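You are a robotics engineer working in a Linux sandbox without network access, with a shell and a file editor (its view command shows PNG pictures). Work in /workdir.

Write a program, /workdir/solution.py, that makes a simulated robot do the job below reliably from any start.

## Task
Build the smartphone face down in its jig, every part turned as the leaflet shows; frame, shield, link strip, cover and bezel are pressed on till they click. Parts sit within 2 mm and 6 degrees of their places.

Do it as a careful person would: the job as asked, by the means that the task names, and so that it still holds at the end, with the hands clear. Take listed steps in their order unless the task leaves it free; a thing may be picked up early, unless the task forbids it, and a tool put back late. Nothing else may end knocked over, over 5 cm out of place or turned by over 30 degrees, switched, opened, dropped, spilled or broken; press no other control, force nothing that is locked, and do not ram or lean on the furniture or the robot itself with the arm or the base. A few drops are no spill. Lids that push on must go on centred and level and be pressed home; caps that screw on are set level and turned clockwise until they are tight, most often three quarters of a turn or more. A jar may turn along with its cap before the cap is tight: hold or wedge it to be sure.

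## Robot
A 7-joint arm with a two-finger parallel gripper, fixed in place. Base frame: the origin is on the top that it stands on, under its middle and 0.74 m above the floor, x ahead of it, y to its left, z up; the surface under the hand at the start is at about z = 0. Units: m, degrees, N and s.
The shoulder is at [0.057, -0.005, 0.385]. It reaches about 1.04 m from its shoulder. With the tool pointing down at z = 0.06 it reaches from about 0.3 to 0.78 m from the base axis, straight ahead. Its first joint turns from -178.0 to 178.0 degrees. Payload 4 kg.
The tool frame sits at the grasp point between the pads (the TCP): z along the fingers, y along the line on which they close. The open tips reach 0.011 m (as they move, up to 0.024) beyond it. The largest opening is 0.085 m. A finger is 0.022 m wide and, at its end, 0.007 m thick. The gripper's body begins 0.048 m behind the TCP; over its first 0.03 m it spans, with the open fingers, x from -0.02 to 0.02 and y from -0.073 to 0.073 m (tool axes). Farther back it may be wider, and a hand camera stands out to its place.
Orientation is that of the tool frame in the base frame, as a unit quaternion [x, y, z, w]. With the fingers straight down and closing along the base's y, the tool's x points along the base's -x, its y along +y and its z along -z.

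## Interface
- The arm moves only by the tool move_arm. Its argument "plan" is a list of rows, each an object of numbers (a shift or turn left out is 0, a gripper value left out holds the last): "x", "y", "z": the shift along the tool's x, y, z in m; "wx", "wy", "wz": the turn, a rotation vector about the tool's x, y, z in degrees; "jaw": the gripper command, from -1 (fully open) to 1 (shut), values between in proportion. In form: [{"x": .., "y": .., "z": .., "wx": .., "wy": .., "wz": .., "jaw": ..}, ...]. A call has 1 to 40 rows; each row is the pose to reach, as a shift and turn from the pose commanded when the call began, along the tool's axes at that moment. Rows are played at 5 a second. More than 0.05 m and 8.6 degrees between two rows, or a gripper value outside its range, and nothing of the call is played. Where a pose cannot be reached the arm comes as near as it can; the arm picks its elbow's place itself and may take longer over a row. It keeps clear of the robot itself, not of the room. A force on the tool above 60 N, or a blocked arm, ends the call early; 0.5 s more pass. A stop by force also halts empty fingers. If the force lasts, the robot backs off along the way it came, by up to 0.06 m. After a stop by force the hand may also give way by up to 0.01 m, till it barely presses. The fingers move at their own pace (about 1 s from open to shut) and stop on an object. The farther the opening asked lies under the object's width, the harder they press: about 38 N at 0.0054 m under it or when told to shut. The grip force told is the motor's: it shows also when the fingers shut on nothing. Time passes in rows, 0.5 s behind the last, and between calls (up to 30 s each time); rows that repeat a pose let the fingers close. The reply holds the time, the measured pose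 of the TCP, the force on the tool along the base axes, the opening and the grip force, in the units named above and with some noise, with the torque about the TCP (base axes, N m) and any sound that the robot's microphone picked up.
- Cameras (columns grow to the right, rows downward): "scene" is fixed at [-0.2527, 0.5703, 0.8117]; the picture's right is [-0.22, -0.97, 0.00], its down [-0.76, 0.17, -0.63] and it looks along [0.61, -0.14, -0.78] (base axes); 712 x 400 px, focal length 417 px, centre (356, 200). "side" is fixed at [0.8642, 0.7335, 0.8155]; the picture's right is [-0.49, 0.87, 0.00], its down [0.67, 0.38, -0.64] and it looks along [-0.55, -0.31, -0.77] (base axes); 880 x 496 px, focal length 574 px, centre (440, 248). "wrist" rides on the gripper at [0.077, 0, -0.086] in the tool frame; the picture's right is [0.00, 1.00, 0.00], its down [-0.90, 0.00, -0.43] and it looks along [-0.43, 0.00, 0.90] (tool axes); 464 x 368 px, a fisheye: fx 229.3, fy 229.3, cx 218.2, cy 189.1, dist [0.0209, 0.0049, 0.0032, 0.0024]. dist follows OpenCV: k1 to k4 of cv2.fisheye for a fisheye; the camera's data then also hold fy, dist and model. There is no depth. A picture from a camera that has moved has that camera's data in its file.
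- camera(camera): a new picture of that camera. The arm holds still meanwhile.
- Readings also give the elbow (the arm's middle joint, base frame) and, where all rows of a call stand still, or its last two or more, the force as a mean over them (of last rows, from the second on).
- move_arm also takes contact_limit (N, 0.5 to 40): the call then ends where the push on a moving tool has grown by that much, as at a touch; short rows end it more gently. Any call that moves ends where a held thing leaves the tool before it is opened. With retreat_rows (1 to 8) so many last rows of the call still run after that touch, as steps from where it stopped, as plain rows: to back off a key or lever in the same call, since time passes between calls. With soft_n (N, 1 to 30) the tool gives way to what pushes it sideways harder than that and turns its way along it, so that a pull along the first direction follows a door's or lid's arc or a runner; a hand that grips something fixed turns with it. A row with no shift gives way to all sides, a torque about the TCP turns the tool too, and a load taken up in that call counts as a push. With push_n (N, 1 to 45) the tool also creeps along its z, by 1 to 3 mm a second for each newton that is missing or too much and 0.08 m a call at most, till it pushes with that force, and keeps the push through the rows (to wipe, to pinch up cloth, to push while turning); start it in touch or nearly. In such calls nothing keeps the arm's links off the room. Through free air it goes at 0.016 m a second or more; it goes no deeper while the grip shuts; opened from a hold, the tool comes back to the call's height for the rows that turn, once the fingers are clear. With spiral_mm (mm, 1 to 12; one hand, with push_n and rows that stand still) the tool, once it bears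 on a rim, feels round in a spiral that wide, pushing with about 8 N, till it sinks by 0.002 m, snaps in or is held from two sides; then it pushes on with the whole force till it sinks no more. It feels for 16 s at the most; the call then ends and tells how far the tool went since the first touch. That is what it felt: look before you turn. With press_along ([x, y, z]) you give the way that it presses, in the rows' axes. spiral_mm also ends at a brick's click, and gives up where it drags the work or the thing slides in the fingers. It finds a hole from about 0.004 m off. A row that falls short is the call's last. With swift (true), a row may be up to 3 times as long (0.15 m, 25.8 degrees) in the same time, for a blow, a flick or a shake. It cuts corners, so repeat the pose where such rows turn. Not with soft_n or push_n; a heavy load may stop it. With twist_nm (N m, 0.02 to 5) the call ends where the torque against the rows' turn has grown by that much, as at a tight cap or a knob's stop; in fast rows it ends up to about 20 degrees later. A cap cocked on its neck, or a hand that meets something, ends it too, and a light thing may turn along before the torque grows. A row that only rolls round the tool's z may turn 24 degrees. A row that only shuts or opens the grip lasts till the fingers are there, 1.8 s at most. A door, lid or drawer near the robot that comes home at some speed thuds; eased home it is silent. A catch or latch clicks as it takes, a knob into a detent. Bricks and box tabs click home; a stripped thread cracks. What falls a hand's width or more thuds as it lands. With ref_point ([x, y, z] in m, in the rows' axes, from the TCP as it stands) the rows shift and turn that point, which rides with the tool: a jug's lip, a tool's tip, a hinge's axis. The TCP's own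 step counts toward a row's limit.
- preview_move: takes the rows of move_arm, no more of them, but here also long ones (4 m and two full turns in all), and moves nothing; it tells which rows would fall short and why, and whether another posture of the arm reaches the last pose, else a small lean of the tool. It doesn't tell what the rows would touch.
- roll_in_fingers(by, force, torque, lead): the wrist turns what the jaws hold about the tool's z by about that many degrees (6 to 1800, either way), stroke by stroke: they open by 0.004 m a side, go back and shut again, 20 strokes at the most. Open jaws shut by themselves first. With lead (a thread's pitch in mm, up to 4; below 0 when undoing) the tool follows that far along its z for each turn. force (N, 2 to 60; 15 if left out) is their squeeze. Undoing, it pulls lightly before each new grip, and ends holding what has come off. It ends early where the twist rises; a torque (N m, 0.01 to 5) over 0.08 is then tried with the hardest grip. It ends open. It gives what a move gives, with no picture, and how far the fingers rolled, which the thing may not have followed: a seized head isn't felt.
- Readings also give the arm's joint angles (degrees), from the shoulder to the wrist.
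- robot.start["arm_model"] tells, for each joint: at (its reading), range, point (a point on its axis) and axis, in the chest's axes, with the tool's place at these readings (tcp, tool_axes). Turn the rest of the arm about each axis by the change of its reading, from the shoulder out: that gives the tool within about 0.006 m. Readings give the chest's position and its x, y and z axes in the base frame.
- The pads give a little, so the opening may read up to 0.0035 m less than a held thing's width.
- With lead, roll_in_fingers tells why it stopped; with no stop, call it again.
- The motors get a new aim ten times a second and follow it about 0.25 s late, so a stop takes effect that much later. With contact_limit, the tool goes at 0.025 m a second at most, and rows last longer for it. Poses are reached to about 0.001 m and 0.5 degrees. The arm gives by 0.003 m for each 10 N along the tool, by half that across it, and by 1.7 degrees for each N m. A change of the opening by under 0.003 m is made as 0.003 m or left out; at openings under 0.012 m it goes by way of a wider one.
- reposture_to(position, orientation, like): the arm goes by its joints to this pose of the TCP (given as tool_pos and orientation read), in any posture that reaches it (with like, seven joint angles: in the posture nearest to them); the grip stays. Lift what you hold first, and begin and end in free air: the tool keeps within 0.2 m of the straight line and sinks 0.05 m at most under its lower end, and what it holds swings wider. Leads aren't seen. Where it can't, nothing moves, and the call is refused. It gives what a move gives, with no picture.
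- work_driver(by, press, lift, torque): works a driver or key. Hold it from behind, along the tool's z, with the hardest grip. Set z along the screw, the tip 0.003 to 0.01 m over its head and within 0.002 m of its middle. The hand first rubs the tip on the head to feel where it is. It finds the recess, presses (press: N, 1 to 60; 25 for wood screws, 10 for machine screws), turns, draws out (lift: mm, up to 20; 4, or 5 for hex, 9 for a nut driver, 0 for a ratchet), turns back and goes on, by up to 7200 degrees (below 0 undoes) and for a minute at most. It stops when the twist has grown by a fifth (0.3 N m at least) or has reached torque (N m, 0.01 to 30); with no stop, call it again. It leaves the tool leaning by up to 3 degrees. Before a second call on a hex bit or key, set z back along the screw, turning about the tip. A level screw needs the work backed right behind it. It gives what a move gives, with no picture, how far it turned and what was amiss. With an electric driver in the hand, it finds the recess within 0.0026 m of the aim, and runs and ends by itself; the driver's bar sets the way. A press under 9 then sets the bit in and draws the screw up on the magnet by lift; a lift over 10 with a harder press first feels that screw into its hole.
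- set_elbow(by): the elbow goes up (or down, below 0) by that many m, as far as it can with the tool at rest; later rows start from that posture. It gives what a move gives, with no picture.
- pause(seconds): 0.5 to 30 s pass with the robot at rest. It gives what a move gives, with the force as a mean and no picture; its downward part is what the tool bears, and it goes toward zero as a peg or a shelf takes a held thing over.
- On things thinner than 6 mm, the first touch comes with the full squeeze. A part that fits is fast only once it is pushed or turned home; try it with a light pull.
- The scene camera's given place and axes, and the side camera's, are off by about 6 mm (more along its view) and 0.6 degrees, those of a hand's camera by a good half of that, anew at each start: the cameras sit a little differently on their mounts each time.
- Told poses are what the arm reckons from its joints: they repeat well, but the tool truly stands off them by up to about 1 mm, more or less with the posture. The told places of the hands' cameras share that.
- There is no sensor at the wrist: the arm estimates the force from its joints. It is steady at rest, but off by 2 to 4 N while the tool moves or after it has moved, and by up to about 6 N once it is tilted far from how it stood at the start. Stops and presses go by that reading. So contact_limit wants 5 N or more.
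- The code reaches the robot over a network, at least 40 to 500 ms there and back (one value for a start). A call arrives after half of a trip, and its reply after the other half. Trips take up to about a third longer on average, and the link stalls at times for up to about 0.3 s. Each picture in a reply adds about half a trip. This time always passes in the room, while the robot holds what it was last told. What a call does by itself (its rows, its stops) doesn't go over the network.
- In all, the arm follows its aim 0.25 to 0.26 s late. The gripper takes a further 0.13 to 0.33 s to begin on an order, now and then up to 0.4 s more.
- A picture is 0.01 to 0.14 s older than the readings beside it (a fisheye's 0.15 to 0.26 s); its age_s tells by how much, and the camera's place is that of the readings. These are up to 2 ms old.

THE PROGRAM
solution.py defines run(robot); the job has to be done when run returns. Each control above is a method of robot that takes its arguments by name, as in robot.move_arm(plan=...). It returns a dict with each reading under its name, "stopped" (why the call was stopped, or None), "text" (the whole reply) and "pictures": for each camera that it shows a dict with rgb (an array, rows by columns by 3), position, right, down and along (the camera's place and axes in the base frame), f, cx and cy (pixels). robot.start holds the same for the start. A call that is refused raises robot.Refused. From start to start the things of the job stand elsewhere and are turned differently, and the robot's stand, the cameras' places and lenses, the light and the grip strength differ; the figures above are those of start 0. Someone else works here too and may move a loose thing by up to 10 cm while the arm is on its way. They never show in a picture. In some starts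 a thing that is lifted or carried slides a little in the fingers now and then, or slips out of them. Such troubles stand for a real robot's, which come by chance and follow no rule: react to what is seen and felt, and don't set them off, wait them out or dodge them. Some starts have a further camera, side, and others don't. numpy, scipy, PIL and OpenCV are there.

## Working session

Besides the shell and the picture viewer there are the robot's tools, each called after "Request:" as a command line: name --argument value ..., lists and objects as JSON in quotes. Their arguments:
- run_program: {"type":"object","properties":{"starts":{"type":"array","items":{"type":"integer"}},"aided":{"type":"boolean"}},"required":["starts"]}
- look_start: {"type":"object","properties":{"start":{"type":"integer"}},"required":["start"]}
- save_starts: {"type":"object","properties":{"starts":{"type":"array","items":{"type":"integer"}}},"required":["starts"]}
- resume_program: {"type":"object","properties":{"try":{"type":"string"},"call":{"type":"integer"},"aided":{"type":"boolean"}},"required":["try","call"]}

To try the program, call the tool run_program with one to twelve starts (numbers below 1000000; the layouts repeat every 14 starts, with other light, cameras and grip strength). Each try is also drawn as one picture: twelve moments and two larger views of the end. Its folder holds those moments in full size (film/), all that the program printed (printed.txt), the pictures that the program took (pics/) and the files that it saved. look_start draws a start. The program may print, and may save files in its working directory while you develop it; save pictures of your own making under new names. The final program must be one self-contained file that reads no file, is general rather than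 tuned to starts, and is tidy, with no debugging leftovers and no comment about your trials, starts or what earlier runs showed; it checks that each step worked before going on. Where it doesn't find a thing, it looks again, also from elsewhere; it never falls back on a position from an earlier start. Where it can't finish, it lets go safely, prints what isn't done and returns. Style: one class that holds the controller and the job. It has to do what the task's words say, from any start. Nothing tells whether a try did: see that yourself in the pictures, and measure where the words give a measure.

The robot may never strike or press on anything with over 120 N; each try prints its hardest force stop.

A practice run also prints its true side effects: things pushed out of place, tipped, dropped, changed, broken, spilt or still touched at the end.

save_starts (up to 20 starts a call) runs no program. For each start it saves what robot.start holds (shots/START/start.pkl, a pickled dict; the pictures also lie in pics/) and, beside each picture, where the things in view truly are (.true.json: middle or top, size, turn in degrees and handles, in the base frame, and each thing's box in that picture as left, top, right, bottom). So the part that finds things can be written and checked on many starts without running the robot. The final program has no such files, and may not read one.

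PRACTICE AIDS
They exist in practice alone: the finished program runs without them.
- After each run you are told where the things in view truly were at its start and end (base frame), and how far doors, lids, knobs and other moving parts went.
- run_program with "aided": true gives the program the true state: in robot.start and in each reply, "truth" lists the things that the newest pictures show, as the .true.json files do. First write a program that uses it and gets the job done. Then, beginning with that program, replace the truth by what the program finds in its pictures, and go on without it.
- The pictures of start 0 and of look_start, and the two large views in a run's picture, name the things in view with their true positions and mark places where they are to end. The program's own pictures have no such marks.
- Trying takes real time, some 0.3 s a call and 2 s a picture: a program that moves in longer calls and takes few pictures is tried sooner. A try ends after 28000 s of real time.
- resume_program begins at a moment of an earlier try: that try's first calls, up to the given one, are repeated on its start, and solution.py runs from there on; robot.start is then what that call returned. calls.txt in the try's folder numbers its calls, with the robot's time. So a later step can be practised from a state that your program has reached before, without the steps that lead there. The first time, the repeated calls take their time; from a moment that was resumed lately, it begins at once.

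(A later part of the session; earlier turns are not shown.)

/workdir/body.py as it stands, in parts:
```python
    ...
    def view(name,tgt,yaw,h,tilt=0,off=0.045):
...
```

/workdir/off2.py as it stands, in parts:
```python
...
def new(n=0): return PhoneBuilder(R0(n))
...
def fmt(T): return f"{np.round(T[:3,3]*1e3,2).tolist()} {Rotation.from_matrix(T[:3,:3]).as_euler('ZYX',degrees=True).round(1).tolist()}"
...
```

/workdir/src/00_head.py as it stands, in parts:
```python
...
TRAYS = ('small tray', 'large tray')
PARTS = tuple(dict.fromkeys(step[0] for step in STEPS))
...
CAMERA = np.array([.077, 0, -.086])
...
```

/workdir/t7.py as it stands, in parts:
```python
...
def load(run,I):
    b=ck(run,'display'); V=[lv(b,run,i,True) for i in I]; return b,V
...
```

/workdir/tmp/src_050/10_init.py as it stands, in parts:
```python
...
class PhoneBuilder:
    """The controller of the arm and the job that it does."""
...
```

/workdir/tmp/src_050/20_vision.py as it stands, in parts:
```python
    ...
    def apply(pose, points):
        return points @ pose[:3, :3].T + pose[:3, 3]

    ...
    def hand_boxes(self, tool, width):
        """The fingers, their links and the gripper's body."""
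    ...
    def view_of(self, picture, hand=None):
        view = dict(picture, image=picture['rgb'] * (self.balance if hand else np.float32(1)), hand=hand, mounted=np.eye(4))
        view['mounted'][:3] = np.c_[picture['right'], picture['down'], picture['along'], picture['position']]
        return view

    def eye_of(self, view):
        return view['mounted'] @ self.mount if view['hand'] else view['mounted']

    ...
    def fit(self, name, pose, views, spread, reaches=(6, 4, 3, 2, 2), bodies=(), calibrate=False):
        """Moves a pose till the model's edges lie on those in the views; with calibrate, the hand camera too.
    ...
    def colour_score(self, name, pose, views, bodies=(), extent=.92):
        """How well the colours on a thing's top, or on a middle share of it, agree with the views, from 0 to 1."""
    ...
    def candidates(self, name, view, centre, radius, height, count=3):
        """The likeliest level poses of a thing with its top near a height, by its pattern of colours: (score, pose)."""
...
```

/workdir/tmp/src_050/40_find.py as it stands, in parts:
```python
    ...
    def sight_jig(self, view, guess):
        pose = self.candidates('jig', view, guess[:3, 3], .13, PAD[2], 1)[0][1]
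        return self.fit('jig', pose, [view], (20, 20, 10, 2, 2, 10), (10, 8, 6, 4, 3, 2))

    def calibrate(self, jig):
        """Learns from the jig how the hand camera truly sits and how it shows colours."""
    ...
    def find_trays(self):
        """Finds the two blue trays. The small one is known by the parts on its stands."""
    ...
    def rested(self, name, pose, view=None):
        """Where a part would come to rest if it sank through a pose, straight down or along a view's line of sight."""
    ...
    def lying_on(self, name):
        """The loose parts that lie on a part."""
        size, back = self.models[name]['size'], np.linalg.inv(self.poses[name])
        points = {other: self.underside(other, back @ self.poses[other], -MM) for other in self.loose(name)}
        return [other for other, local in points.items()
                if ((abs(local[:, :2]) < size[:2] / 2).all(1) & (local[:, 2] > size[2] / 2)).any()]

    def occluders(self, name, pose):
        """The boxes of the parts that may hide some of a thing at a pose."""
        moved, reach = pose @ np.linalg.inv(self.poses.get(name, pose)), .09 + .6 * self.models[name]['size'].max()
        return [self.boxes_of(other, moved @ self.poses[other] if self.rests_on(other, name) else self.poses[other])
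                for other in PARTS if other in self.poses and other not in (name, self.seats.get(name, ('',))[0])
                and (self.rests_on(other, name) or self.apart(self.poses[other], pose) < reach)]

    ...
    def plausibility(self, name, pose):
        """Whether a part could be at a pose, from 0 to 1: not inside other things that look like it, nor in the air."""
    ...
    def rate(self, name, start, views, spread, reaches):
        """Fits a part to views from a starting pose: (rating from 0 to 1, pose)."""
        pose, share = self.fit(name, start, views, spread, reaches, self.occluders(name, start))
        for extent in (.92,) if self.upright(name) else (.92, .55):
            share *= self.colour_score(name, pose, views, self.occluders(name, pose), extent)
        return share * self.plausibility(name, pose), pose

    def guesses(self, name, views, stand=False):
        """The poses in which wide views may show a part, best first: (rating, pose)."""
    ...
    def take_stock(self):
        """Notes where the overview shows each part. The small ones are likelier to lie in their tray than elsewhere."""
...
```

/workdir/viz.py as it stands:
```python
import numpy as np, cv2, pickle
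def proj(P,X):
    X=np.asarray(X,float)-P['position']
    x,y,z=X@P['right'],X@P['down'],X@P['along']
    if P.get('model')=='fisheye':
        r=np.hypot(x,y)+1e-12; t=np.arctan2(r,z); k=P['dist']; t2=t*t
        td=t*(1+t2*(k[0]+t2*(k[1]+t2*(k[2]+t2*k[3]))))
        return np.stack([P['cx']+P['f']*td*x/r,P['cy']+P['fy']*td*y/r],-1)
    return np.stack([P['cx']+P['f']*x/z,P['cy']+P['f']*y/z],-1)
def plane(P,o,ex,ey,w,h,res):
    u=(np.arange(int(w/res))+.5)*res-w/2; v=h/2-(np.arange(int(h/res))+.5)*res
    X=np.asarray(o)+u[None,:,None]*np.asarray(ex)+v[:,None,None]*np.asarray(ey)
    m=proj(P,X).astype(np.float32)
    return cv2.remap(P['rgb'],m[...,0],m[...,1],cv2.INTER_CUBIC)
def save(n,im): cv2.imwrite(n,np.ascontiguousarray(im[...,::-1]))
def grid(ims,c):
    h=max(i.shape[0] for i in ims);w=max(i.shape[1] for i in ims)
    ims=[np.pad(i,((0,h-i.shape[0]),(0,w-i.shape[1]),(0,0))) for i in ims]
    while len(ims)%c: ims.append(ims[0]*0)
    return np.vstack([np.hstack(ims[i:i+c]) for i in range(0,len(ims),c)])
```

```bash
cd /workdir && sed -n 1,66p runs/052_start197/log.txt | cut -c1-200; cat off2.py; ls runs/052_start197/*.pkl | head -30 | tr '\n' ' '; ls runs/051_start197/pics/*wrist.png | sed 's/.*\///;s/_wrist.png//' | tr '\n' ' '
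```

```text
[31 t46.3]   ! move_arm stopped in row 21: the force on the tool changed by as much as was asked; the commanded pose now lies on the row's line, as far along as the tool got ["stopped in row 21: the f
[47 t65.8]   refused reposture_to was refused: it found no way there; nothing moved [0.0017958484199416503, 0.3430429411119514, 0.1818659974637978] [ 99.  26.   0. 123.   0.  31. -89.]
[52 t68.9] ===== display cpu 16
[60 t92.3] RATING display 0.73 [569.1, 311.04, 10.71] [28.3, 0.0, -0.0] 
[60 t92.3] carry display 1.5 hardness 0 shove None
[60 t92.3] PLAN display [569.09, 311.05, 10.7] [28.3, 0.0, -0.1] hold [-0.0, -22.67, 19.23] [90.0, -10.0, 0.0] cost 1.4932 width 0.0600 bite 0.0019
[64 t96.7] last look [-0.24, 0.08, -0.0] [-0.1, -0.0, -0.0] 0.8766211914025366
[67 t101.3] at grip [0.38, 0.23, 0.5] [-0.0, 0.2, 0.2]
[68 t102.7] closed [0.47, 0.33, -0.02] [-0.0, 0.2, 0.1] 0.06 13.1 [-1.31 -0.01  0.37]
[73 t112.6]    grip [0.31, 1.44, -0.41] [-0.7, 0.0, -0.1] 0.68 1
[76 t115.4]    grip [0.17, -0.12, -0.02] [-0.1, 0.0, 0.0] 0.8 1
[77 t116.7] above rim 6.0 drop 0.0 [0.54, -0.11, 7.51] [-0.1, 0.0, -0.2]
[82 t125.4] down [0.27, -0.46, 0.04] [-0.0, -0.1, -0.3] [-0.87  0.54  0.84]
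[92 t135.5] RATING display 0.68 [439.73, 303.09, 19.62] [-179.9, 0.0, -0.0] 
[92 t135.5] MISFIT display [-0.41, 0.93, -0.92] [0.0, -0.0, 0.4] rise -0.49
[92 t135.5] ===== frame cpu 18
[100 t145.2] RATING frame 0.7 [753.95, 398.48, 11.91] [-25.1, 0.0, -0.0] 
[106 t151.4] RATING cover 0.21 [778.61, 382.92, 3.1] [3.5, -0.0, 0.0] 
[106 t151.4] carry cover None hardness 67.2 shove 9.9
[107 t156.4] SLIDE cover [ -2.1 -55.8   0. ] 0 [778.57, 378.35, 45.01] [-131.5, 30.0, 0.0]
[112 t172.1] slid [1.59, -1.35, -0.58] [0.1, 0.1, 0.3] [0.7 3.1 3.8]
[127 t189.1] RATING frame 0.84 [750.86, 359.23, 11.21] [-26.9, 0.0, 0.0] 
[139 t204.2] RATING cover 0.32 [776.87, 349.81, 3.24] [-177.2, 0.0, -0.0] 
[139 t204.2] carry cover None hardness 65.7 shove 9.4
[140 t212.0] SLIDE cover [ -4.9 -55.6   0. ] 0 [779.54, 334.93, 44.97] [-131.5, 20.0, 0.0]
[145 t226.1] slid [0.55, -0.33, -1.4] [0.0, 0.1, 0.0] [0.4 3.5 1.4]
[160 t245.6] RATING frame 0.65 [753.85, 325.39, 11.84] [-35.1, 0.0, 0.0] 
[172 t259.7] RATING cover 0.31 [780.55, 321.22, 2.61] [178.0, 0.0, 0.0] 
[172 t259.7] carry cover None hardness 9.5 shove 8.7
[173 t291.3] SLIDE cover [ -7.8 -55.2   0. ] 0 [776.5, 286.42, 44.97] [-176.5, 20.0, 0.0]
[178 t305.2] slid [0.15, -0.13, -0.59] [0.2, -0.3, -0.1] [ 0.   2.6 -1.8]
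[187 t318.1] RATING frame 0.58 [752.77, 324.74, 12.21] [-35.5, 0.0, -0.0] 
[193 t325.5] RATING cover 0.13 [778.3, 278.65, 1.49] [178.0, 0.0, -0.0] 
[211 t345.6] RATING cover 0.32 [779.86, 321.23, 2.79] [177.9, -0.0, 0.0] 
[217 t352.6] RATING cover 0.33 [779.82, 321.26, 2.86] [177.9, -0.0, 0.0] 
[229 t365.4] RATING cover 0.33 [779.96, 321.47, 2.72] [178.0, -0.0, 0.0] 
[235 t373.7] RATING cover 0.05 [786.14, 289.51, 2.54] [129.7, -3.8, -1.4] 
[249 t391.7]   refused reposture_to was refused: it found no way there; nothing moved [0.0010727985671548478, 0.3447629741127492, 0.18168164738426085] [100.  27.   0. 122.   0.  31. -50.]
[258 t406.6] RATING cover 0.13 [786.89, 281.74, -4.06] [125.9, 4.7, -29.3] 
[264 t413.8] RATING cover 0.32 [779.85, 321.31, 2.82] [177.9, -0.0, 0.0] 
[276 t426.2] RATING cover 0.32 [779.81, 321.08, 2.46] [178.0, 0.0, -0.0] 
[288 t440.4] RATING cover 0.28 [779.9, 321.26, 3.26] [177.9, 0.0, 0.0] 
[295 t448.3] RATING frame 0.65 [752.69, 324.72, 12.42] [-35.6, -0.0, -0.0] 
[295 t448.3] carry frame 4.5 hardness 0 shove None
[295 t448.3] PLAN frame [752.7, 324.64, 11.73] [-35.6, -0.0, -0.0] hold [-0.0, -22.67, 20.55] [-90.0, 10.0, 0.0] cost 4.4675 width 0.0600 bite 0.0001
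[299 t454.8] last look [0.01, 0.1, -0.0] [0.1, 0.0, -0.0] 0.9113084016638606
[301 t458.2] at grip [0.37, -0.24, -0.05] [0.0, -0.0, 0.0]
[302 t459.4] closed [1.13, 0.11, -2.25] [-0.0, -0.0, -0.2] 0.06 12.0 [-0.59  2.06  1.79]
[308 t473.2]    grip [0.0, 1.92, -0.19] [0.5, 0.2, -0.6] 0.86 1
[311 t476.0]    grip [0.15, 0.26, 0.15] [0.0, 0.1, -0.2] 0.85 1
[312 t477.3] above rim 3.9 drop 0.0 [0.19, 0.06, 4.91] [0.1, 0.1, 0.1]
[317 t485.1] down [0.31, -1.07, 1.08] [-0.2, 0.1, -0.2] [-1.32 -0.35  0.97]
[327 t494.6] RATING frame 0.74 [439.85, 304.31, 23.34] [-179.9, -0.0, 0.0] 
[327 t494.6] MISFIT frame [0.42, -1.49, 1.62] [0.0, -0.4, 0.3] rise 2.15
[327 t494.6] MEND frame 0
[328 t496.9] SLIDE frame [ 0.8 -2.7 -0. ] 0 [439.87, 304.38, 51.54] [90.1, 0.0, 0.0]
[331 t503.3]   ! move_arm stopped in row 18: the force on the tool changed by as much as was asked; the commanded pose now lies on the row's line, as far along as the tool got ["stopped in row 18: the
[332 t504.8] slid [-2.16, 0.35, -1.1] [-0.1, -0.2, 0.0] [-3.4  2.6  3.6]
[342 t516.6] RATING frame 0.73 [440.23, 303.73, 23.24] [-179.9, -0.0, 0.0] 
[342 t516.6] MISFIT frame [-0.26, -0.78, 1.06] [-0.1, -0.6, -0.1] rise 1.45
[346 t529.2]   ! move_arm stopped in row 37: the force on the tool changed by as much as was asked; the commanded pose now lies on the row's line, as far along as the tool got ['heard: snap', "stopped
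[346 t529.2] pressed frame [-0.67, -0.24, 2.75] [-0.0, 0.1, 0.1] [-0.3  0.5  1.8]
[355 t538.8] RATING frame 0.76 [439.67, 303.8, 22.22] [-179.9, -0.0, -0.0] 
[355 t538.8] MISFIT frame [0.25, -1.07, -0.16] [-0.1, -0.4, -0.3] rise 0.32
[355 t538.8] ===== motor cpu 112
[364 t548.9] RATING motor 1.11 [160.07, 386.0, 10.78] [-179.8, 0.0, 0.0] 
import pickle,glob,json,numpy as np,cv2,time,sys,os
os.chdir('/workdir')
exec(compile(''.join(open(f).read() for f in sorted(glob.glob('src/*.py'))),'src','exec'))
from viz import save,grid
from truth import truth
class R0:
    class Refused(Exception): pass
    def preview_move(s,plan): return dict(text='every row is in reach')
    def __init__(s,n=0): s.start=pickle.load(open(f'shots/{n}/start.pkl','rb'))
PhoneBuilder.log=lambda self,*a: print(*a)
def new(n=0): return PhoneBuilder(R0(n))
def ck(run,tag):
    b=new(); b.__dict__.update(pickle.load(open(sorted(glob.glob(f'{rd(run)}/ck_*{tag}*.pkl'))[0],'rb'))); return b
def rd(run): return sorted(glob.glob(f"runs/{run[0]:03d}_start{run[1]}" if isinstance(run,tuple) else f"runs/{int(run):03d}_*"))[0]
def raw(run,i): return pickle.load(open(f'{rd(run)}/v{i:04d}.pkl','rb'))
def ids(run): return [int(f[-8:-4]) for f in sorted(glob.glob(f'{rd(run)}/v*.pkl'))]
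def lv(b,run,i,state=False):
    o=raw(run,i)
    if state: b.mount,b.poses,b.held,b.grip,b.fitted=o['mount'],dict(o['poses']),o['held'],o['grip'],set(o.get('fitted',o.get('done',()))); b.seats.update(o.get('seats',{})); b.tool=o['tool']; b.width=o['width']; b.models={n:b.attitudes[n][o.get('att',{}).get(n,0)] for n in b.models}
    v=b.view_of(o['picture'],b.hand_boxes(o['tool'],o['width']) if o['hand'] else None); v['id']=i; v['tool']=o['tool']
    return v
def fmt(T): return f"{np.round(T[:3,3]*1e3,2).tolist()} {Rotation.from_matrix(T[:3,:3]).as_euler('ZYX',degrees=True).round(1).tolist()}"
def draw(b,name,T,v,scale=4,pad=14,bodies=()):
    pts,g,f,w,t=b.match_edges(name,T,v,2,bodies)
    allp=b.project(v,b.apply(T,b.models[name]['points']))[0]
    lo=np.maximum(allp.min(0)-pad,0).astype(int); hi=np.minimum(allp.max(0)+pad,v['rgb'].shape[1::-1]).astype(int)
    if (hi<=lo).any(): return np.zeros((10,10,3),np.uint8)
    if scale>20: scale=scale/(hi-lo).max()
    im=cv2.resize(v['rgb'][lo[1]:hi[1],lo[0]:hi[0]],None,fx=scale,fy=scale,interpolation=cv2.INTER_CUBIC)
    for u,ff,ww in zip(b.project(v,pts)[0],f,w):
        c=(0,255,0) if abs(ff)<.8 and ww>.1 else (255,0,255)
        cv2.circle(im,tuple(np.round(((u-lo+.5)*scale-.5)*16).astype(int)),14,c,-1,cv2.LINE_AA,4)
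    return im
runs/052_start197/ck_0053_display.pkl runs/052_start197/ck_0093_frame.pkl runs/052_start197/ck_0356_motor.pkl runs/052_start197/ck_0400_charging_board.pkl runs/052_start197/ck_0455_loudspeaker.pkl runs/052_start197/ck_0504_silver_camera.pkl runs/052_start197/ck_0557_gold_camera.pkl runs/052_start197/ck_0601_earpiece.pkl runs/052_start197/ck_0642_battery.pkl runs/052_start197/ck_0723_main_board.pkl runs/052_start197/ck_0770_shield.pkl runs/052_start197/ck_0845_link_strip.pkl runs/052_start197/ck_0922_main_board.pkl runs/052_start197/ck_0967_cover.pkl runs/052_start197/ck_1020_bezel.pkl runs/052_start197/v0002.pkl runs/052_start197/v0003.pkl runs/052_start197/v0005.pkl runs/052_start197/v0008.pkl runs/052_start197/v0011.pkl runs/052_start197/v0014.pkl runs/052_start197/v0017.pkl runs/052_start197/v0020.pkl runs/052_start197/v0023.pkl runs/052_start197/v0026.pkl runs/052_start197/v0036.pkl runs/052_start197/v0039.pkl runs/052_start197/v0042.pkl runs/052_start197/v0046.pkl runs/052_start197/v0050.pkl 000 005 009 012 016 020 024 027 031 044 048 051 056 061 068 072 077 087 090 106 109 114 117 121 124 127 131 146 149 152 156 159 162 176 179 183 186 189 192 199 204 207 210 213 216 220 227 232 235 238 242 245 248 261 265 268 271 274 277 299 302 305 308 311 314 324 328 331 334 337 341 344 354 359 362 365 368 374 378 381 384 387 390 393 404 408 411 414 417 423 427 430 433 436 450 454 457 460 463 466 469 480 484 487 490 493 516 519 522 525 529 532 535 538 543 547 550 554 557 560 563 568 572 575 578 582 585 588 593 597 600 603 606 610 613 618 622 625 628 631 637 641 644 647 650 653 656 661 666 669 672 675 680 684 687 690 694 697 700 705 709 712 715 718 721 725 730 734 737 740 743 746 749 754 759 762 765 768 771 774 779 783 786 789 793 798 
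```

```bash
cd /workdir && sed -n 1,194p src/20_vision.py
```

```text
    # ------------------------------------------------------------------ geometry

    @staticmethod
    def pose(position=(0, 0, 0), turn=(0, 0, 0)):
        """A 4 x 4 pose from a position and a rotation vector."""
        matrix = np.eye(4)
        matrix[:3, :3] = cv2.Rodrigues(np.array(turn, float))[0]
        matrix[:3, 3] = position
        return matrix

    @staticmethod
    def apply(pose, points):
        return points @ pose[:3, :3].T + pose[:3, 3]

    @staticmethod
    def turn_of(pose):
        return Rotation.from_matrix(pose[:3, :3]).as_rotvec()

    @staticmethod
    def yaw_of(pose):
        return np.arctan2(pose[1, 0] - pose[0, 1], pose[0, 0] + pose[1, 1])

    @staticmethod
    def tilt_of(pose):
        return np.arccos(min(1, abs(pose[2, 2])))

    def level(self, pose):
        return self.pose(pose[:3, 3], (0, 0, self.yaw_of(pose)))

    def shifted(self, pose, shift):
        return self.pose(shift) @ pose

    def at_height(self, pose, height):
        return self.shifted(pose, (0, 0, height - pose[2, 3]))

    @staticmethod
    def apart(first, second):
        """The distance between two poses, seen from above."""
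        return np.linalg.norm((first - second)[:2, 3])

    def gap(self, first, second):
        """The shift and the turn that lead from the first pose to the second, along the axes of the first."""
        between = np.linalg.inv(first) @ second
        return between[:3, 3], self.turn_of(between)

    # ------------------------------------------------------------------ models

    def build_attitudes(self, name):
        """A model of a thing for each way in which it can lie, upright first. Its 'frame' is the thing's own axes."""
        upright = dict(self.build_model(MODELS[name]), frame=np.eye(4), flank=FLANKS.get(name, MODELS[name][0][5]) * MM)
        attitudes = [upright]
        solids = [plate for plate in MODELS[name] if plate[5] > plate[4]]
        sizes = np.array([(plate[2], plate[3] or plate[2], plate[5] - plate[4]) for plate in solids])
        for turn in TUMBLES if upright['size'].max() < SMALL else ():
            frame = self.pose(turn=np.radians(turn)).round()
            middles = self.apply(frame, upright['middles'])
            halves = abs(self.apply(frame, sizes)) * MM / 2
            frame[:3, 3] = -np.append(middles[0, :2], (middles - halves)[:, 2].min())
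            plates = [(x, y, 2 * a, 2 * b, z - c, z + c, plate[6])
                      for (x, y, z), (a, b, c), plate in zip((middles + frame[:3, 3]) / MM, halves / MM, solids)]
            attitudes.append(dict(self.build_model(plates), frame=frame, flank=plates[0][5] * MM))
        return attitudes

    def build_model(self, plates):
        """Turns a stack of plates into boxes, and into sample points on the edges that show from above."""
        shape = np.array([plate[:6] for plate in plates], float) * MM
        disc = shape[:, 3] == 0
        shape[disc, 3] = shape[disc, 2]
        half = shape[:, 2:4] / 2
        solid = shape[:, 5] > shape[:, 4]
        model = dict(shape=shape, disc=disc, colours=[plate[6] for plate in plates],
                     size=np.append(2 * (abs(shape[:, :2]) + half).max(0), shape[:, 5].max()),
                     middles=np.c_[shape[:, :2], shape[:, 4:6].mean(1)][solid],
                     halves=np.c_[half * np.where(disc, .8, 1)[:, None], (shape[:, 5] - shape[:, 4]) / 2][solid])
        spacing = np.clip(model['size'][:2].mean() / 40, .7 * MM, 4 * MM)
        points, normals, owners = [], [], []
        for index, middle in enumerate(shape[:, :2]):
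            if disc[index]:
                angles = np.linspace(0, 2 * np.pi, int(2 * np.pi * half[index, 0] / spacing) + 4, endpoint=False)
                outward = np.c_[np.cos(angles), np.sin(angles)]
                rim = outward * half[index]
            else:
                rim, outward = [], []
                for normal in np.array([(1, 0), (-1, 0), (0, 1), (0, -1)]):
                    side = abs(normal[::-1]) * half[index]
                    run = .88 * side.sum() - .5 * MM
                    for share in np.linspace(-1, 1, int(2 * run / spacing) + 1) if run > spacing / 2 else ():
                        rim.append(normal * half[index] + abs(normal[::-1]) * run * share)
                        outward.append(normal)
            points += list(middle + np.array(rim))
            normals += list(outward)
            owners += [index] * len(rim)
        points, normals, owners = np.array(points), np.array(normals, float), np.array(owners)
        inner = self.top_plate(model, points - .25 * MM * normals)
        outer = self.top_plate(model, points + .25 * MM * normals)
        names = np.array(model['colours'] + [''])
        keep = (inner == owners) & (names[inner] != names[outer]) & ((outer < 0) | (shape[outer, 5] <= shape[inner, 5]))
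        inner, outer = inner[keep], outer[keep]
        rgb = np.array([COLOURS[name][0] for name in model['colours']], float)
        step = (rgb[outer] - rgb[inner]) * (outer >= 0)[:, None]
        model.update(points=np.c_[points[keep], shape[inner, 5]], normals=np.c_[normals[keep], np.zeros(keep.sum())],
                     feet=np.where(outer < 0, shape[inner, 4], shape[outer, 5]), inner=names[inner], outline=outer < 0,
                     step=step / np.maximum(np.linalg.norm(step, axis=1), 1)[:, None])
        return model

    @staticmethod
    def top_plate(model, points):
        """For each point of the plan view, the index of the plate that shows there, or -1."""
        order = np.argsort(model['shape'][:, 5], kind='stable')[::-1]
        x, y, width, length = model['shape'][order, :4].T
        across, along = ((points[..., :1] - x) * 2 / width) ** 2, ((points[..., 1:] - y) * 2 / length) ** 2
        inside = np.where(model['disc'][order], across + along, np.maximum(across, along)) <= 1
        return np.where(inside.any(-1), order[inside.argmax(-1)], -1)

    def laden_model(self, name):
        """The model of a thing together with the parts that have been fitted onto it."""
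        riders = [other for other in PARTS if other != name and self.rests_on(other, name)]
        if not riders or not self.upright(name):
            return self.models[name]
        plates = list(MODELS[name])
        for other in riders:
            x, y, z = self.gap(self.poses[name], self.poses[other])[0] / MM
            plates += [(x + a, y + b, width, length, z + bottom, z + top, colour)
                       for a, b, width, length, bottom, top, colour in MODELS[other]]
        return self.build_model(plates)

    def is_small(self, name):
        return self.models[name]['size'].max() < SMALL

    def boxes_of(self, name, pose):
        return pose, self.models[name]['middles'], self.models[name]['halves']

    @staticmethod
    def tip_reach(width):
        """How far the finger tips stand beyond the grasp point at an opening."""
        return np.sqrt((57.5 * MM) ** 2 - (width / 2 - 5.5 * MM) ** 2) - 33.2 * MM

    def hand_boxes(self, tool, width):
        """The fingers, their links and the gripper's body."""
        tip, inner = self.tip_reach(width), width / 2
        near, far = min(inner, .012), inner + .043
        middles = [(0, 0, -.113), (0, 0, -.063)]
        halves = [(.038, .04, .035), (.02, .04, .015)]
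        for side in (-1, 1):
            middles += [(0, side * (inner + .0035), tip - .019), (0, side * (inner + .011), tip - .036),
                        (0, side * (near + far) / 2, tip - .068)]
            halves += [(.011, .0035, .019), (.012, .011, .014), (.02, (far - near) / 2, .024)]
        return tool, np.array(middles), np.array(halves)

    def hidden(self, points, eye, bodies, margin=0.0):
        """Which of the points lie behind one of the bodies (pose, box middles, box half sizes), seen from the eye."""
        result = np.zeros(len(points), bool)
        for pose, middles, halves in bodies if len(points) else ():
            back = np.linalg.inv(pose)
            start = self.apply(back, points)
            ray = self.apply(back, eye) - start
            ray[abs(ray) < 1e-9] = 1e-9
            grown = halves + (margin, margin, 0)
            low = (middles - grown - start[:, None]) / ray[:, None]
            high = (middles + grown - start[:, None]) / ray[:, None]
            enter, leave = np.minimum(low, high).max(2), np.maximum(low, high).min(2)
            result |= (leave > np.maximum(enter, 0) + .002).any(1)
        return result

    # ------------------------------------------------------------------ pictures

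    def view_of(self, picture, hand=None):
        view = dict(picture, image=picture['rgb'] * (self.balance if hand else np.float32(1)), hand=hand, mounted=np.eye(4))
        view['mounted'][:3] = np.c_[picture['right'], picture['down'], picture['along'], picture['position']]
        return view

    def eye_of(self, view):
        return view['mounted'] @ self.mount if view['hand'] else view['mounted']

    def project(self, view, points):
        """The pixels of points in the base frame, and whether they are in the picture."""
        eye = self.eye_of(view)
        local = (points - eye[:3, 3]) @ eye[:3, :3]
        radius = np.hypot(local[..., 0], local[..., 1]) + 1e-12
        angle = np.arctan2(radius, local[..., 2])
        if view.get('model') == 'fisheye':
            scale = angle * np.polyval(np.append(view['dist'][::-1], 1), angle ** 2) / radius
        else:
            scale = 1 / np.maximum(local[..., 2], 1e-3)
        pixels = local[..., :2] * scale[..., None] * (view['f'], view.get('fy', view['f'])) + (view['cx'], view['cy'])
        rows, columns = view['image'].shape[:2]
        inside = (pixels > 3).all(-1) & (pixels < (columns - 4, rows - 4)).all(-1) & (angle < 57 * DEG)
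        return pixels, inside

    @staticmethod
    def sample(view, pixels):
        flat = pixels.reshape(len(pixels), -1, 2).astype(np.float32)
        values = cv2.remap(view['image'], flat, None, cv2.INTER_CUBIC, borderMode=cv2.BORDER_REPLICATE)
        return values.reshape(pixels.shape[:-1] + (3,))
```

```bash
cd /workdir && sed -n 260,373p src/20_vision.py
```

```text
            belongs[rows] = .25 + .75 * np.clip(within * (1.4 - beyond), 0, 1)
        offsets = offsets[8:-8]
        peak = np.zeros(strength.shape, bool)
        peak[:, 1:-1] = (strength[:, 1:-1] >= strength[:, :-2]) & (strength[:, 1:-1] > strength[:, 2:])
        merit = peak * np.sqrt(np.maximum(strength, 0)) * belongs * np.exp(-.5 * (offsets / reach) ** 2)
        rows, best = np.arange(len(merit)), np.clip(merit.argmax(1), 1, len(offsets) - 2)
        before, at, after = (strength[rows, best + k] for k in (-1, 0, 1))
        found = offsets[best] + .125 * np.clip((after - before) / np.maximum(2 * at - before - after, 1e-6), -1, 1)
        clear = peak[rows, best] * np.clip((at - 6) / 22, 0, 1) * np.sqrt(belongs[rows, best])
        return points[seen], gradient[seen], found, clear * trust[seen], trust[seen]

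    def fit(self, name, pose, views, spread, reaches=(6, 4, 3, 2, 2), bodies=(), calibrate=False):
        """Moves a pose till the model's edges lie on those in the views; with calibrate, the hand camera too.

        spread tells how far it may be off: along its x, y and z in mm, then about them in degrees.
        Returns the pose and the share of the visible edges that agree with it.
        """
        prior = 1 / (np.array(spread) * np.repeat((MM, DEG), 3)) ** 2
        if calibrate:
            prior = np.r_[prior, [(5 * MM) ** -2] * 3, [(.5 * DEG) ** -2] * 3]
        centre = self.pose((0, 0, self.models[name]['points'][:, 2].mean()))
        first = now = pose @ centre
        share = 0.0
        for reach in reaches:
            terms = []
            for view in views:
                points, gradient, *rest = self.match_edges(name, now @ np.linalg.inv(centre), view, reach, bodies)
                moves = [np.c_[gradient @ frame[:3, :3], np.cross(points - frame[:3, 3], gradient) @ frame[:3, :3]]
                         for frame in (now, self.eye_of(view))]
                terms.append((np.c_[moves[0], -moves[1]][:, :len(prior)], *rest))
            jacobian, found, weight, trust = map(np.concatenate, zip(*terms))
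            if trust.sum() < 12:
                return pose, 0.0
            strayed = np.concatenate(self.gap(first, now) + self.gap(np.eye(4), self.mount))[:len(prior)]
            step = np.zeros(len(prior))
            for scale in np.array([.5, .35, .25, .25]) * reach:
                weighted = jacobian.T * (weight / (1 + ((found - jacobian @ step) / scale) ** 2))
                step = np.linalg.solve(weighted @ jacobian + np.diag(prior), weighted @ found - prior * strayed)
            now = now @ self.pose(step[:3], step[3:6])
            if calibrate:
                self.mount = self.mount @ self.pose(step[6:9], step[9:])
            share = (weight * (abs(found - jacobian @ step) < .8)).sum() / trust.sum()
        return now @ np.linalg.inv(centre), share

    def colour_score(self, name, pose, views, bodies=(), extent=.92):
        """How well the colours on a thing's top, or on a middle share of it, agree with the views, from 0 to 1."""
        model = self.models[name]
        grid = np.stack(np.meshgrid(*[np.linspace(-.5, .5, 31)] * 2), -1).reshape(-1, 2) * extent * model['size'][:2]
        plates = self.top_plate(model, grid)
        points = self.apply(pose, np.c_[grid, model['shape'][plates, 5] + .1 * MM])[plates >= 0]
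        colours = np.array(model['colours'])[plates[plates >= 0]]
        matches, in_sight = {colour: [] for colour in set(colours)}, 0
        for view in views:
            eye = self.eye_of(view)[:3, 3]
            pixels, seen = self.project(view, points)
            seen &= ~self.hidden(points, eye, [view['hand']] if view['hand'] else [])
            in_sight += seen.sum()
            seen &= ~self.hidden(points, eye, bodies)
            rgb = self.sample(view, pixels[None])[0]
            for colour in matches:
                lenience = 1.3 if colour == 'dark' else 1.1
                matches[colour] += list(self.likeness(rgb[seen & (colours == colour)], colour, lenience))
        means = [(np.mean(values), len(values)) for values in matches.values() if values]
        if not means:
            return 0.0
        means, counts = np.array(means).T
        return float(np.exp(np.average(np.log(means + .02), weights=np.sqrt(counts))) * min(1, 2 * counts.sum() / in_sight))

    def plan_view(self, view, centre, radius, height, cell):
        """The picture as seen straight from above on a level plane, and where it shows that plane."""
        steps = np.arange(-radius, radius, cell)
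        points = np.stack(np.broadcast_arrays(centre[0] + steps[None], centre[1] + steps[:, None], height), -1)
        pixels, seen = self.project(view, points)
        if view['hand']:
            coarse = points[::4, ::4]
            blocked = self.hidden(coarse.reshape(-1, 3), self.eye_of(view)[:3, 3], [view['hand']], 2 * MM)
            seen &= ~np.kron(blocked.reshape(coarse.shape[:2]), np.ones((4, 4), bool))[:len(steps), :len(steps)]
        return self.sample(view, pixels), seen, points

    def candidates(self, name, view, centre, radius, height, count=3):
        """The likeliest level poses of a thing with its top near a height, by its pattern of colours: (score, pose)."""
        model = self.laden_model(name)
        size = model['size']
        cell = max(.9 * MM, size[:2].mean() / 45)
        span = np.hypot(*size[:2]) / 2 + 4 * cell
        rgb, seen, points = self.plan_view(view, centre, radius + span, height, cell)
        colours = sorted(set(model['colours']))
        maps = {colour: np.where(seen, self.likeness(rgb, colour), .25).astype(np.float32) for colour in colours}
        reach = int(span / cell)
        grid = np.stack(np.meshgrid(*[np.arange(-reach, reach + 1) * cell] * 2), -1)
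        best = yaws = 0
        for yaw in np.arange(0, 360, 8 if size[:2].max() > .04 else 15) * DEG:
            local = grid @ self.pose(turn=(0, 0, yaw))[:2, :2]
            plates = self.top_plate(model, local)
            beyond = (abs(local) - size[:2] / 2).max(-1)
            ring = (beyond > cell) & (beyond < 4 * cell)
            total = weights = 0
            for colour in colours:
                own = np.append(np.array(model['colours']) == colour, False)[plates]
                other = (ring | (plates >= 0)) & ~own
                if own.any():
                    kernel = (own / own.sum() - .7 * other / other.sum()).astype(np.float32)
                    response, weight = cv2.matchTemplate(maps[colour], kernel, cv2.TM_CCORR), own.sum() ** .25
                    total = total + weight * np.log(np.maximum(response, 0) + .05)
                    weights += weight
            score = np.exp(total / weights)
            yaws, best = np.where(score > best, yaw, yaws), np.maximum(score, best)
        found = []
        for _ in range(count):
            row, column = np.unravel_index(best.argmax(), best.shape)
            place = points[row + reach, column + reach] - (0, 0, self.models[name]['points'][:, 2].mean())
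            found.append((float(best[row, column]), self.pose(place, (0, 0, yaws[row, column]))))
            cv2.circle(best, (int(column), int(row)), int(size[:2].min() / cell * .6) + 1, 0, -1)
        return found
```

```bash
cd /workdir && cat > t40.py <<'E'
from off2 import *
import json
ck=pickle.load(open('runs/052_start197/ck_0053_display.pkl','rb'))
b=new(); b.__dict__.update({k:v for k,v in ck.items() if k!='atts'})
def V(i,w=.085,d='runs/051_start197'):
    f=f'{d}/pics/{i:03d}_wrist'; j=json.load(open(f+'.json')); j={k:np.array(v) if isinstance(v,list) else v for k,v in j.items()}
    j['rgb']=cv2.imread(f+'.png')[...,::-1].copy()
    R=np.c_[j['right'],j['down'],j['along']]; U,_,Vt=np.linalg.svd(R); R=U@Vt; j['right'],j['down'],j['along']=R.T
    C=np.c_[[0,1,0],[-.9,0,-.43],[-.43,0,.9]]; C=C/np.linalg.norm(C,axis=0)
    T=np.eye(4); T[:3,:3]=R@C.T; T[:3,3]=j['position']-T[:3,:3]@CAMERA
    v=PhoneBuilder.view_of(b,j,b.hand_boxes(T,w)); e=b.eye_of(v)
    v['middle']=e[:3,3]+e[:3,2]*(.012-e[2,3])/e[2,2]; v['id']=i
    return v
if __name__=='__main__':
    print('052 battery',fmt(b.poses['battery']), [np.round(v['middle'],3).tolist() for v in b.overview])
    for tag,ov in (('052',b.overview),('051',[V(i) for i in (44,48,51,56,61)])):
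        print(tag,[np.round(v['middle'],3).tolist() for v in ov])
        p=dict(b.poses); 
        for n in PARTS:
            if n not in ('display','frame'): b.poses.pop(n)
        for r,q in b.guesses('battery',ov,True): print('  ',round(r,3),fmt(q))
        b.poses=p
    save('tmp/a.png',grid([V(i)['rgb'] for i in (44,48,51,56,61,149)],3))
    for i in (68,72,77,87,90,106,109,114,117,121,124,127,131,146,149,152,156,159,162,176,179,183,186): print(i,np.round(V(i)['middle'],3))
E
python3 t40.py
```

```text
052 battery [116.19, 445.03, 5.34] [-110.4, -15.8, 4.4] [[0.44, 0.344, 0.01], [0.66, 0.344, 0.01], [0.88, 0.345, 0.01], [0.22, 0.343, 0.01], [-0.0, 0.343, 0.01]]
052 [[0.44, 0.344, 0.01], [0.66, 0.344, 0.01], [0.88, 0.345, 0.01], [0.22, 0.343, 0.01], [-0.0, 0.343, 0.01]]
   0.769 [116.19, 445.03, 5.34] [-110.4, -15.8, 4.4]
   0.098 [763.86, 419.66, 13.51] [160.7, -9.2, 20.6]
   0.087 [290.63, 271.36, 10.58] [-179.9, -0.0, 0.0]
   0.046 [742.1, 354.44, 11.2] [-2.2, 3.0, 11.1]
   0.037 [-72.9, 166.28, 1.27] [72.2, 10.2, 2.6]
   0.025 [109.51, 450.22, -4.31] [-110.6, -11.6, 2.6]
051 [[0.431, 0.388, 0.012], [0.659, 0.387, 0.012], [0.856, 0.38, 0.012], [0.179, 0.358, 0.012], [-0.045, 0.335, 0.012]]
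   0.708 [115.93, 444.41, 5.35] [-110.6, -13.4, 4.4]
   0.704 [116.06, 444.78, 5.28] [-110.4, -14.7, 4.3]
   0.125 [762.78, 417.15, 13.65] [159.2, -6.5, 14.5]
   0.087 [290.59, 271.17, 10.58] [179.8, -0.0, 0.0]
   0.042 [740.15, 354.08, 14.81] [-4.8, 8.0, 2.5]
   0.026 [-72.71, 162.62, 0.41] [50.8, -6.0, 2.3]
68 [0.586 0.355 0.012]
72 [0.52  0.301 0.012]
77 [0.585 0.279 0.012]
87 [0.441 0.337 0.012]
90 [0.441 0.353 0.012]
106 [0.393 0.282 0.012]
109 [0.471 0.26  0.012]
114 [0.707 0.39  0.012]
117 [0.78  0.354 0.012]
121 [0.722 0.405 0.012]
124 [0.779 0.372 0.012]
127 [0.7   0.381 0.012]
131 [0.759 0.34  0.012]
146 [0.73  0.44  0.012]
149 [0.723 0.359 0.012]
152 [0.676 0.389 0.012]
156 [0.708 0.334 0.012]
159 [0.705 0.432 0.012]
162 [0.724 0.361 0.012]
176 [0.679 0.397 0.012]
179 [0.708 0.333 0.012]
183 [0.674 0.403 0.012]
186 [0.708 0.343 0.012]
```

```bash
cd /workdir && cat > t41.py <<'E'
from t40 import *
old=b.overview
print('052:'); 
for n in TRAYS+('display','frame','battery','cover'): print('  ',n,fmt(b.poses[n]))
print(b.lying_on('frame'), b.lying_on('cover'))
b.overview=[dict(V(i),middle=o['middle']) for i,o in zip((44,48,51,56,61),old)]
b.poses={'jig':b.poses['jig']}
b.find_trays()
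g=b.guesses
def G(name,*a):
    r=g(name,*a)
    if name in('battery','cover','frame'):
        for x,q in r: print('    ',name,round(x,3),fmt(q))
    return r
b.guesses=G
b.take_stock()
for n in TRAYS+('display','frame','battery','cover'): print('  ',n,fmt(b.poses[n]))
print(b.lying_on('frame'), b.lying_on('cover'))
E
python3 t41.py; sed -n 1,229p src/30_arm.py | grep -n "def look_at" -A32
```

```text
052:
   small tray [201.05, 323.5, -0.34] [179.4, 0.0, 0.0]
   large tray [685.82, 378.82, -0.34] [-176.5, -0.0, 0.0]
   display [569.62, 311.15, 11.22] [28.2, 0.0, -0.1]
   frame [753.79, 398.96, 12.14] [-25.1, 0.3, -1.0]
   battery [116.19, 445.03, 5.34] [-110.4, -15.8, 4.4]
   cover [777.18, 378.95, 10.69] [3.5, 12.7, 0.3]
['cover'] ['frame']
     frame 0.764 [753.75, 398.93, 12.35] [-25.1, 0.1, -1.1]
     frame 0.18 [734.16, 357.14, 12.91] [155.0, -0.3, 1.0]
     frame 0.18 [734.16, 357.14, 12.93] [155.0, -0.3, 1.0]
     frame 0.129 [568.52, 310.85, 12.86] [-152.0, 5.0, 1.0]
     frame 0.118 [778.43, 451.37, 11.24] [154.8, 0.5, 1.6]
     frame 0.081 [737.74, 447.11, 12.04] [-111.2, -11.6, -3.4]
     battery 0.713 [115.9, 444.33, 5.38] [-110.6, -13.2, 4.4]
     battery 0.697 [116.05, 444.74, 5.29] [-110.5, -14.6, 4.3]
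     battery 0.126 [762.84, 416.88, 13.96] [159.0, -6.2, 14.4]
     battery 0.087 [290.59, 271.16, 10.58] [179.7, -0.0, 0.0]
     battery 0.039 [740.85, 357.38, 14.97] [-4.6, 10.9, 6.6]
     battery 0.022 [-71.0, 172.85, 0.04] [55.7, -0.8, -0.6]
     cover 0.266 [777.05, 379.11, 11.75] [3.4, 14.1, 0.2]
     cover 0.138 [781.13, 339.23, 2.46] [-176.6, 2.6, -0.4]
     cover 0.121 [788.33, 379.45, 9.98] [175.0, 10.5, -0.5]
     cover 0.052 [817.91, 344.32, 1.47] [-140.7, 16.9, 2.8]
     cover 0.052 [807.1, 362.11, 3.3] [132.8, -10.1, 0.8]
     cover 0.024 [-164.4, 488.45, -1.27] [2.2, 2.2, -4.8]
   small tray [201.25, 323.67, -0.34] [179.2, 0.0, 0.0]
   large tray [685.89, 378.94, -0.34] [-176.5, -0.0, 0.0]
   display [569.65, 311.14, 11.21] [28.3, 0.0, -0.1]
   frame [753.75, 398.93, 12.35] [-25.1, 0.1, -1.1]
   battery [115.9, 444.33, 5.38] [-110.6, -13.2, 4.4]
   cover [777.05, 379.11, 11.75] [3.4, 14.1, 0.2]
['cover'] ['frame']
211:    def look_at(self, point, distance, side=0, spin=None, slant=17):
212-        """Takes a picture of a point from some degrees to one side, with the last joint near an angle.
213-        The line of sight slants toward the fingers by some degrees, which brings the point toward the picture's middle.
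214-        """
215-        spin = self.joints[6] if spin is None else spin
216-        sight = CAMERA + distance * Rotation.from_euler('yx', (-slant, side), degrees=True).apply((0, 0, 1))
217-        options = []
218-        for yaw, lean in itertools.product(range(0, 360, 10), (0, 12, 24, 36, 48, -12, -24)):
219-            tool = self.pose(turn=self.outward(point) * lean * DEG) @ self.pose(turn=(0, 0, yaw * DEG)) @ FACE_DOWN
220-            tool = self.lifted(self.shifted(tool, point - self.apply(tool, sight)))
221-            eye = self.apply(tool, CAMERA) - point
222-            flatness = max(0, np.arccos(eye[2] / np.linalg.norm(eye)) - 28 * DEG)
223-            options.append((abs(lean) * DEG + 1.5 * flatness + .2 * abs(self.spin_of(tool) - spin), tool))
224-        tools = (tool for _, tool in sorted(options, key=lambda option: option[0]) if self.reaches(tool))
225-        for tool in itertools.islice(tools, 0, 40, 3):
226-            with contextlib.suppress(OutOfReach):
227-                self.travel(tool)
228-                return dict(self.picture(), middle=point)
229-        raise OutOfReach('no place to look from')
```

View /workdir/tmp/a.png

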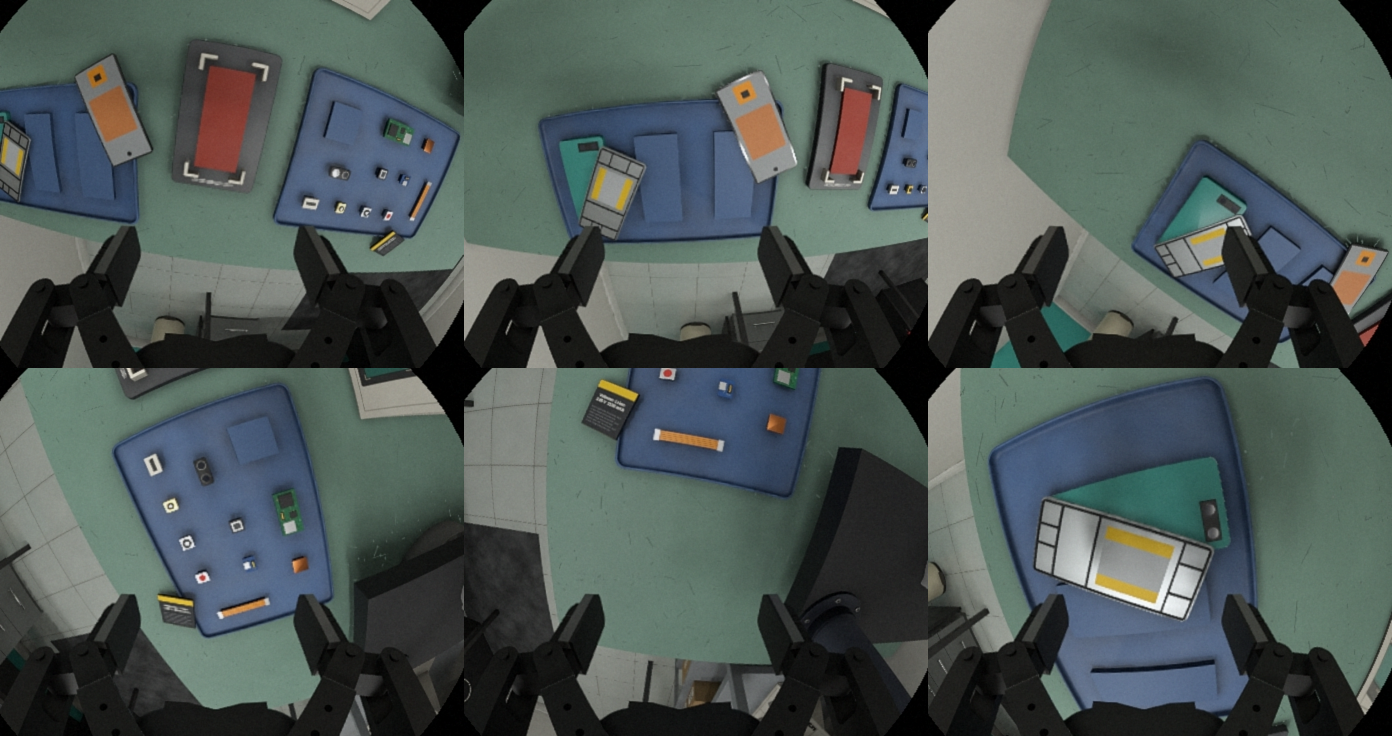

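```bash
cd /workdir && cat > t42.py <<'E'
from t40 import *
old=b.overview; jig0=b.poses['jig'].copy()
for dz in (0,-.0003,.0003):
    b.mount=np.eye(4); b.balance=np.ones(3,np.float32); b.poses={}
    jig,_=b.sight_jig(V(9),jig0)
    it=iter((12,16,20,24,27,31))
    b.look_at=lambda p,*a,**k: dict(V(next(it)),middle=p)
    b.feel_height=lambda p: jig0[2,3]+.02+dz
    b.calibrate(jig)
    print(dz,'jig',fmt(b.poses['jig']),'mount',fmt(b.mount),b.balance)
    b.overview=[dict(V(i),middle=b.apply(b.poses['jig'],np.array([x,-.04,.01]))) for i,x in zip((44,48,51,56,61),(0,-.22,-.44,.22,.44))]
    b.find_trays()
    def G(name,*a):
        r=PhoneBuilder.guesses(b,name,*a)
        if name in('battery',):
            for x,q in r[:4]: print('    ',name,round(x,3),fmt(q))
        return r
    b.guesses=G
    b.take_stock()
    for n in TRAYS+('battery','cover'): print('  ',n,fmt(b.poses[n]))
    print(b.lying_on('frame'), b.lying_on('cover'), b.lying_on('battery'))
E
time python3 t42.py
```

```text
0 jig [439.97, 303.84, -0.34] [180.0, 0.0, 0.0] mount [1.13, 0.06, 2.96] [0.1, -0.1, -0.3] [1.0821325 1.0741321 1.0673403]
     battery 0.131 [762.9, 416.59, 14.62] [159.1, -6.5, 13.7]
     battery 0.096 [127.19, 473.2, -0.2] [-111.2, -8.5, 4.7]
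     battery 0.088 [290.4, 271.0, 10.58] [179.8, -0.0, 0.0]
     battery 0.043 [740.66, 357.36, 14.64] [-5.5, 5.0, -0.7]
   small tray [200.49, 323.87, -0.34] [179.6, 0.0, 0.0]
   large tray [686.21, 377.64, -0.34] [-176.7, -0.0, 0.0]
   battery [762.9, 416.59, 14.62] [159.1, -6.5, 13.7]
   cover [777.19, 378.75, 11.81] [3.4, 14.4, 0.4]
['battery', 'cover'] ['frame', 'battery'] ['frame', 'cover']
-0.0003 jig [439.97, 303.84, -0.64] [180.0, 0.0, 0.0] mount [1.13, -0.07, 3.23] [0.1, -0.1, -0.3] [1.082225  1.0738755 1.0672317]
     battery 0.13 [762.89, 416.74, 14.22] [159.4, -6.8, 13.5]
     battery 0.096 [127.18, 473.21, -0.48] [-111.2, -8.4, 4.7]
     battery 0.088 [290.41, 271.0, 10.28] [179.8, -0.0, 0.0]
     battery 0.041 [740.27, 354.61, 14.95] [-5.2, 9.3, 4.0]
   small tray [200.68, 323.93, -0.64] [179.6, 0.0, 0.0]
   large tray [686.36, 377.68, -0.64] [-176.7, -0.0, 0.0]
   battery [762.89, 416.74, 14.22] [159.4, -6.8, 13.5]
   cover [777.32, 379.13, 10.77] [3.3, 13.5, 0.3]
['battery', 'cover'] ['frame', 'battery'] ['frame', 'cover']
0.0003 jig [439.97, 303.84, -0.04] [180.0, 0.0, 0.0] mount [1.13, 0.18, 2.69] [0.1, -0.1, -0.3] [1.082191  1.0738418 1.067398 ]
     battery 0.126 [762.89, 416.58, 14.88] [159.0, -6.2, 13.8]
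     battery 0.095 [127.17, 473.26, 0.09] [-111.1, -8.5, 4.7]
     battery 0.088 [290.4, 271.0, 10.88] [179.8, -0.0, 0.0]
     battery 0.04 [740.45, 355.28, 16.16] [-6.2, 13.7, 5.7]
   small tray [200.69, 323.94, -0.04] [179.5, 0.0, 0.0]
   large tray [686.06, 377.61, -0.04] [-176.7, -0.0, 0.0]
   battery [762.89, 416.58, 14.88] [159.0, -6.2, 13.8]
   cover [777.08, 378.65, 12.38] [3.3, 14.6, 0.4]
['battery', 'cover'] ['frame', 'battery'] ['frame', 'cover']
real	0m45.173s
user	0m45.181s
sys	0m0.456s
```

```bash
cd /workdir && cat > t43.py <<'E'
from t40 import *
jig0=b.poses['jig'].copy()
b.mount=np.eye(4); b.balance=np.ones(3,np.float32); b.poses={}
jig,_=b.sight_jig(V(9),jig0)
it=iter((12,16,20,24,27,31))
b.look_at=lambda p,*a,**k: dict(V(next(it)),middle=p)
b.feel_height=lambda p: jig0[2,3]+.02
b.calibrate(jig)
b.overview=[dict(V(i),middle=b.apply(b.poses['jig'],np.array([x,-.04,.01]))) for i,x in zip((44,48,51,56,61),(0,-.22,-.44,.22,.44))]
b.find_trays(); b.take_stock()
if __name__=='__main__':
    keep=dict(b.poses)
    for n in PARTS:
        if n not in ('display','frame'): b.poses.pop(n)
    name='battery'
    found=[(score,b.rested(name,pose,view),view['id'],pose) for view in b.overview for score,pose in b.candidates(name,view,view['middle'],.16,b.table+.015,4)]
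    found.sort(key=lambda g:-g[0]*b.plausibility(name,g[1]))
    for s,p,i,p0 in found[:10]:
        near=[v for v in b.overview if np.linalg.norm((v['middle']-p[:3,3])[:2])<.24]
        r,q=b.rate(name,p,near,(8,8,3,8,8,10),(6,4,3,2,2))
        q2,sh=b.fit(name,p,near,(8,8,3,8,8,10),(6,4,3,2,2),b.occluders(name,p))
        print(i,round(s,2),'pl',round(b.plausibility(name,p),2),fmt(p),'->',round(r,2),fmt(q),'share',round(sh,2),'col',round(b.colour_score(name,q,near),2),'pl',round(b.plausibility(name,q),2),[v['id'] for v in near])
E
python3 t43.py
```

```text
56 0.72 pl 0.67 [108.92, 449.13, -0.34] [-120.0, 0.0, 0.0] -> 0.03 [109.76, 450.59, -4.36] [-109.7, -13.5, 2.4] share 0.71 col 0.71 pl 0.06 [56, 61]
61 0.8 pl 0.56 [115.83, 446.42, -0.34] [-112.0, 0.0, 0.0] -> 0.75 [116.34, 444.78, 5.48] [-110.5, -16.2, 4.2] share 0.9 col 0.85 pl 0.99 [56, 61]
48 0.31 pl 1.0 [766.9, 416.41, 15.66] [152.0, 0.0, 0.0] -> 0.13 [762.9, 416.59, 14.62] [159.1, -6.5, 13.7] share 0.52 col 0.28 pl 0.89 [48, 51]
48 0.3 pl 1.0 [743.73, 352.7, 15.66] [0.0, 0.0, 0.0] -> 0.04 [740.66, 357.36, 14.64] [-5.5, 5.0, -0.7] share 0.15 col 0.3 pl 0.98 [48, 51]
61 0.3 pl 1.0 [129.41, 477.27, -0.34] [-120.0, 0.0, 0.0] -> 0.1 [127.19, 473.2, -0.2] [-111.2, -8.5, 4.7] share 0.32 col 0.39 pl 0.77 [56, 61]
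44 0.27 pl 1.0 [559.67, 258.92, 13.66] [-40.0, 0.0, 0.0] -> 0.03 [557.74, 258.66, 10.69] [-40.5, 7.5, 2.4] share 0.1 col 0.33 pl 0.93 [44, 48]
56 0.27 pl 0.99 [379.17, 335.71, 13.66] [-112.0, 0.0, 0.0] -> 0.05 [378.57, 334.57, 9.67] [-95.0, 13.2, 20.9] share 0.22 col 0.26 pl 0.92 [44, 56]
44 0.25 pl 1.0 [529.31, 296.29, 13.66] [-64.0, 0.0, 0.0] -> 0.04 [524.32, 294.77, 12.75] [-65.7, -7.4, -3.7] share 0.15 col 0.29 pl 0.97 [44, 48]
48 0.25 pl 1.0 [754.16, 386.29, 15.66] [64.0, 0.0, 0.0] -> 0.08 [752.48, 382.93, 15.9] [58.6, -15.0, -15.4] share 0.59 col 0.16 pl 0.87 [48, 51]
51 0.24 pl 1.0 [771.33, 348.18, 15.66] [48.0, 0.0, 0.0] -> 0.07 [774.17, 346.99, 17.87] [61.5, 1.8, -13.0] share 0.27 col 0.25 pl 0.97 [48, 51]
```

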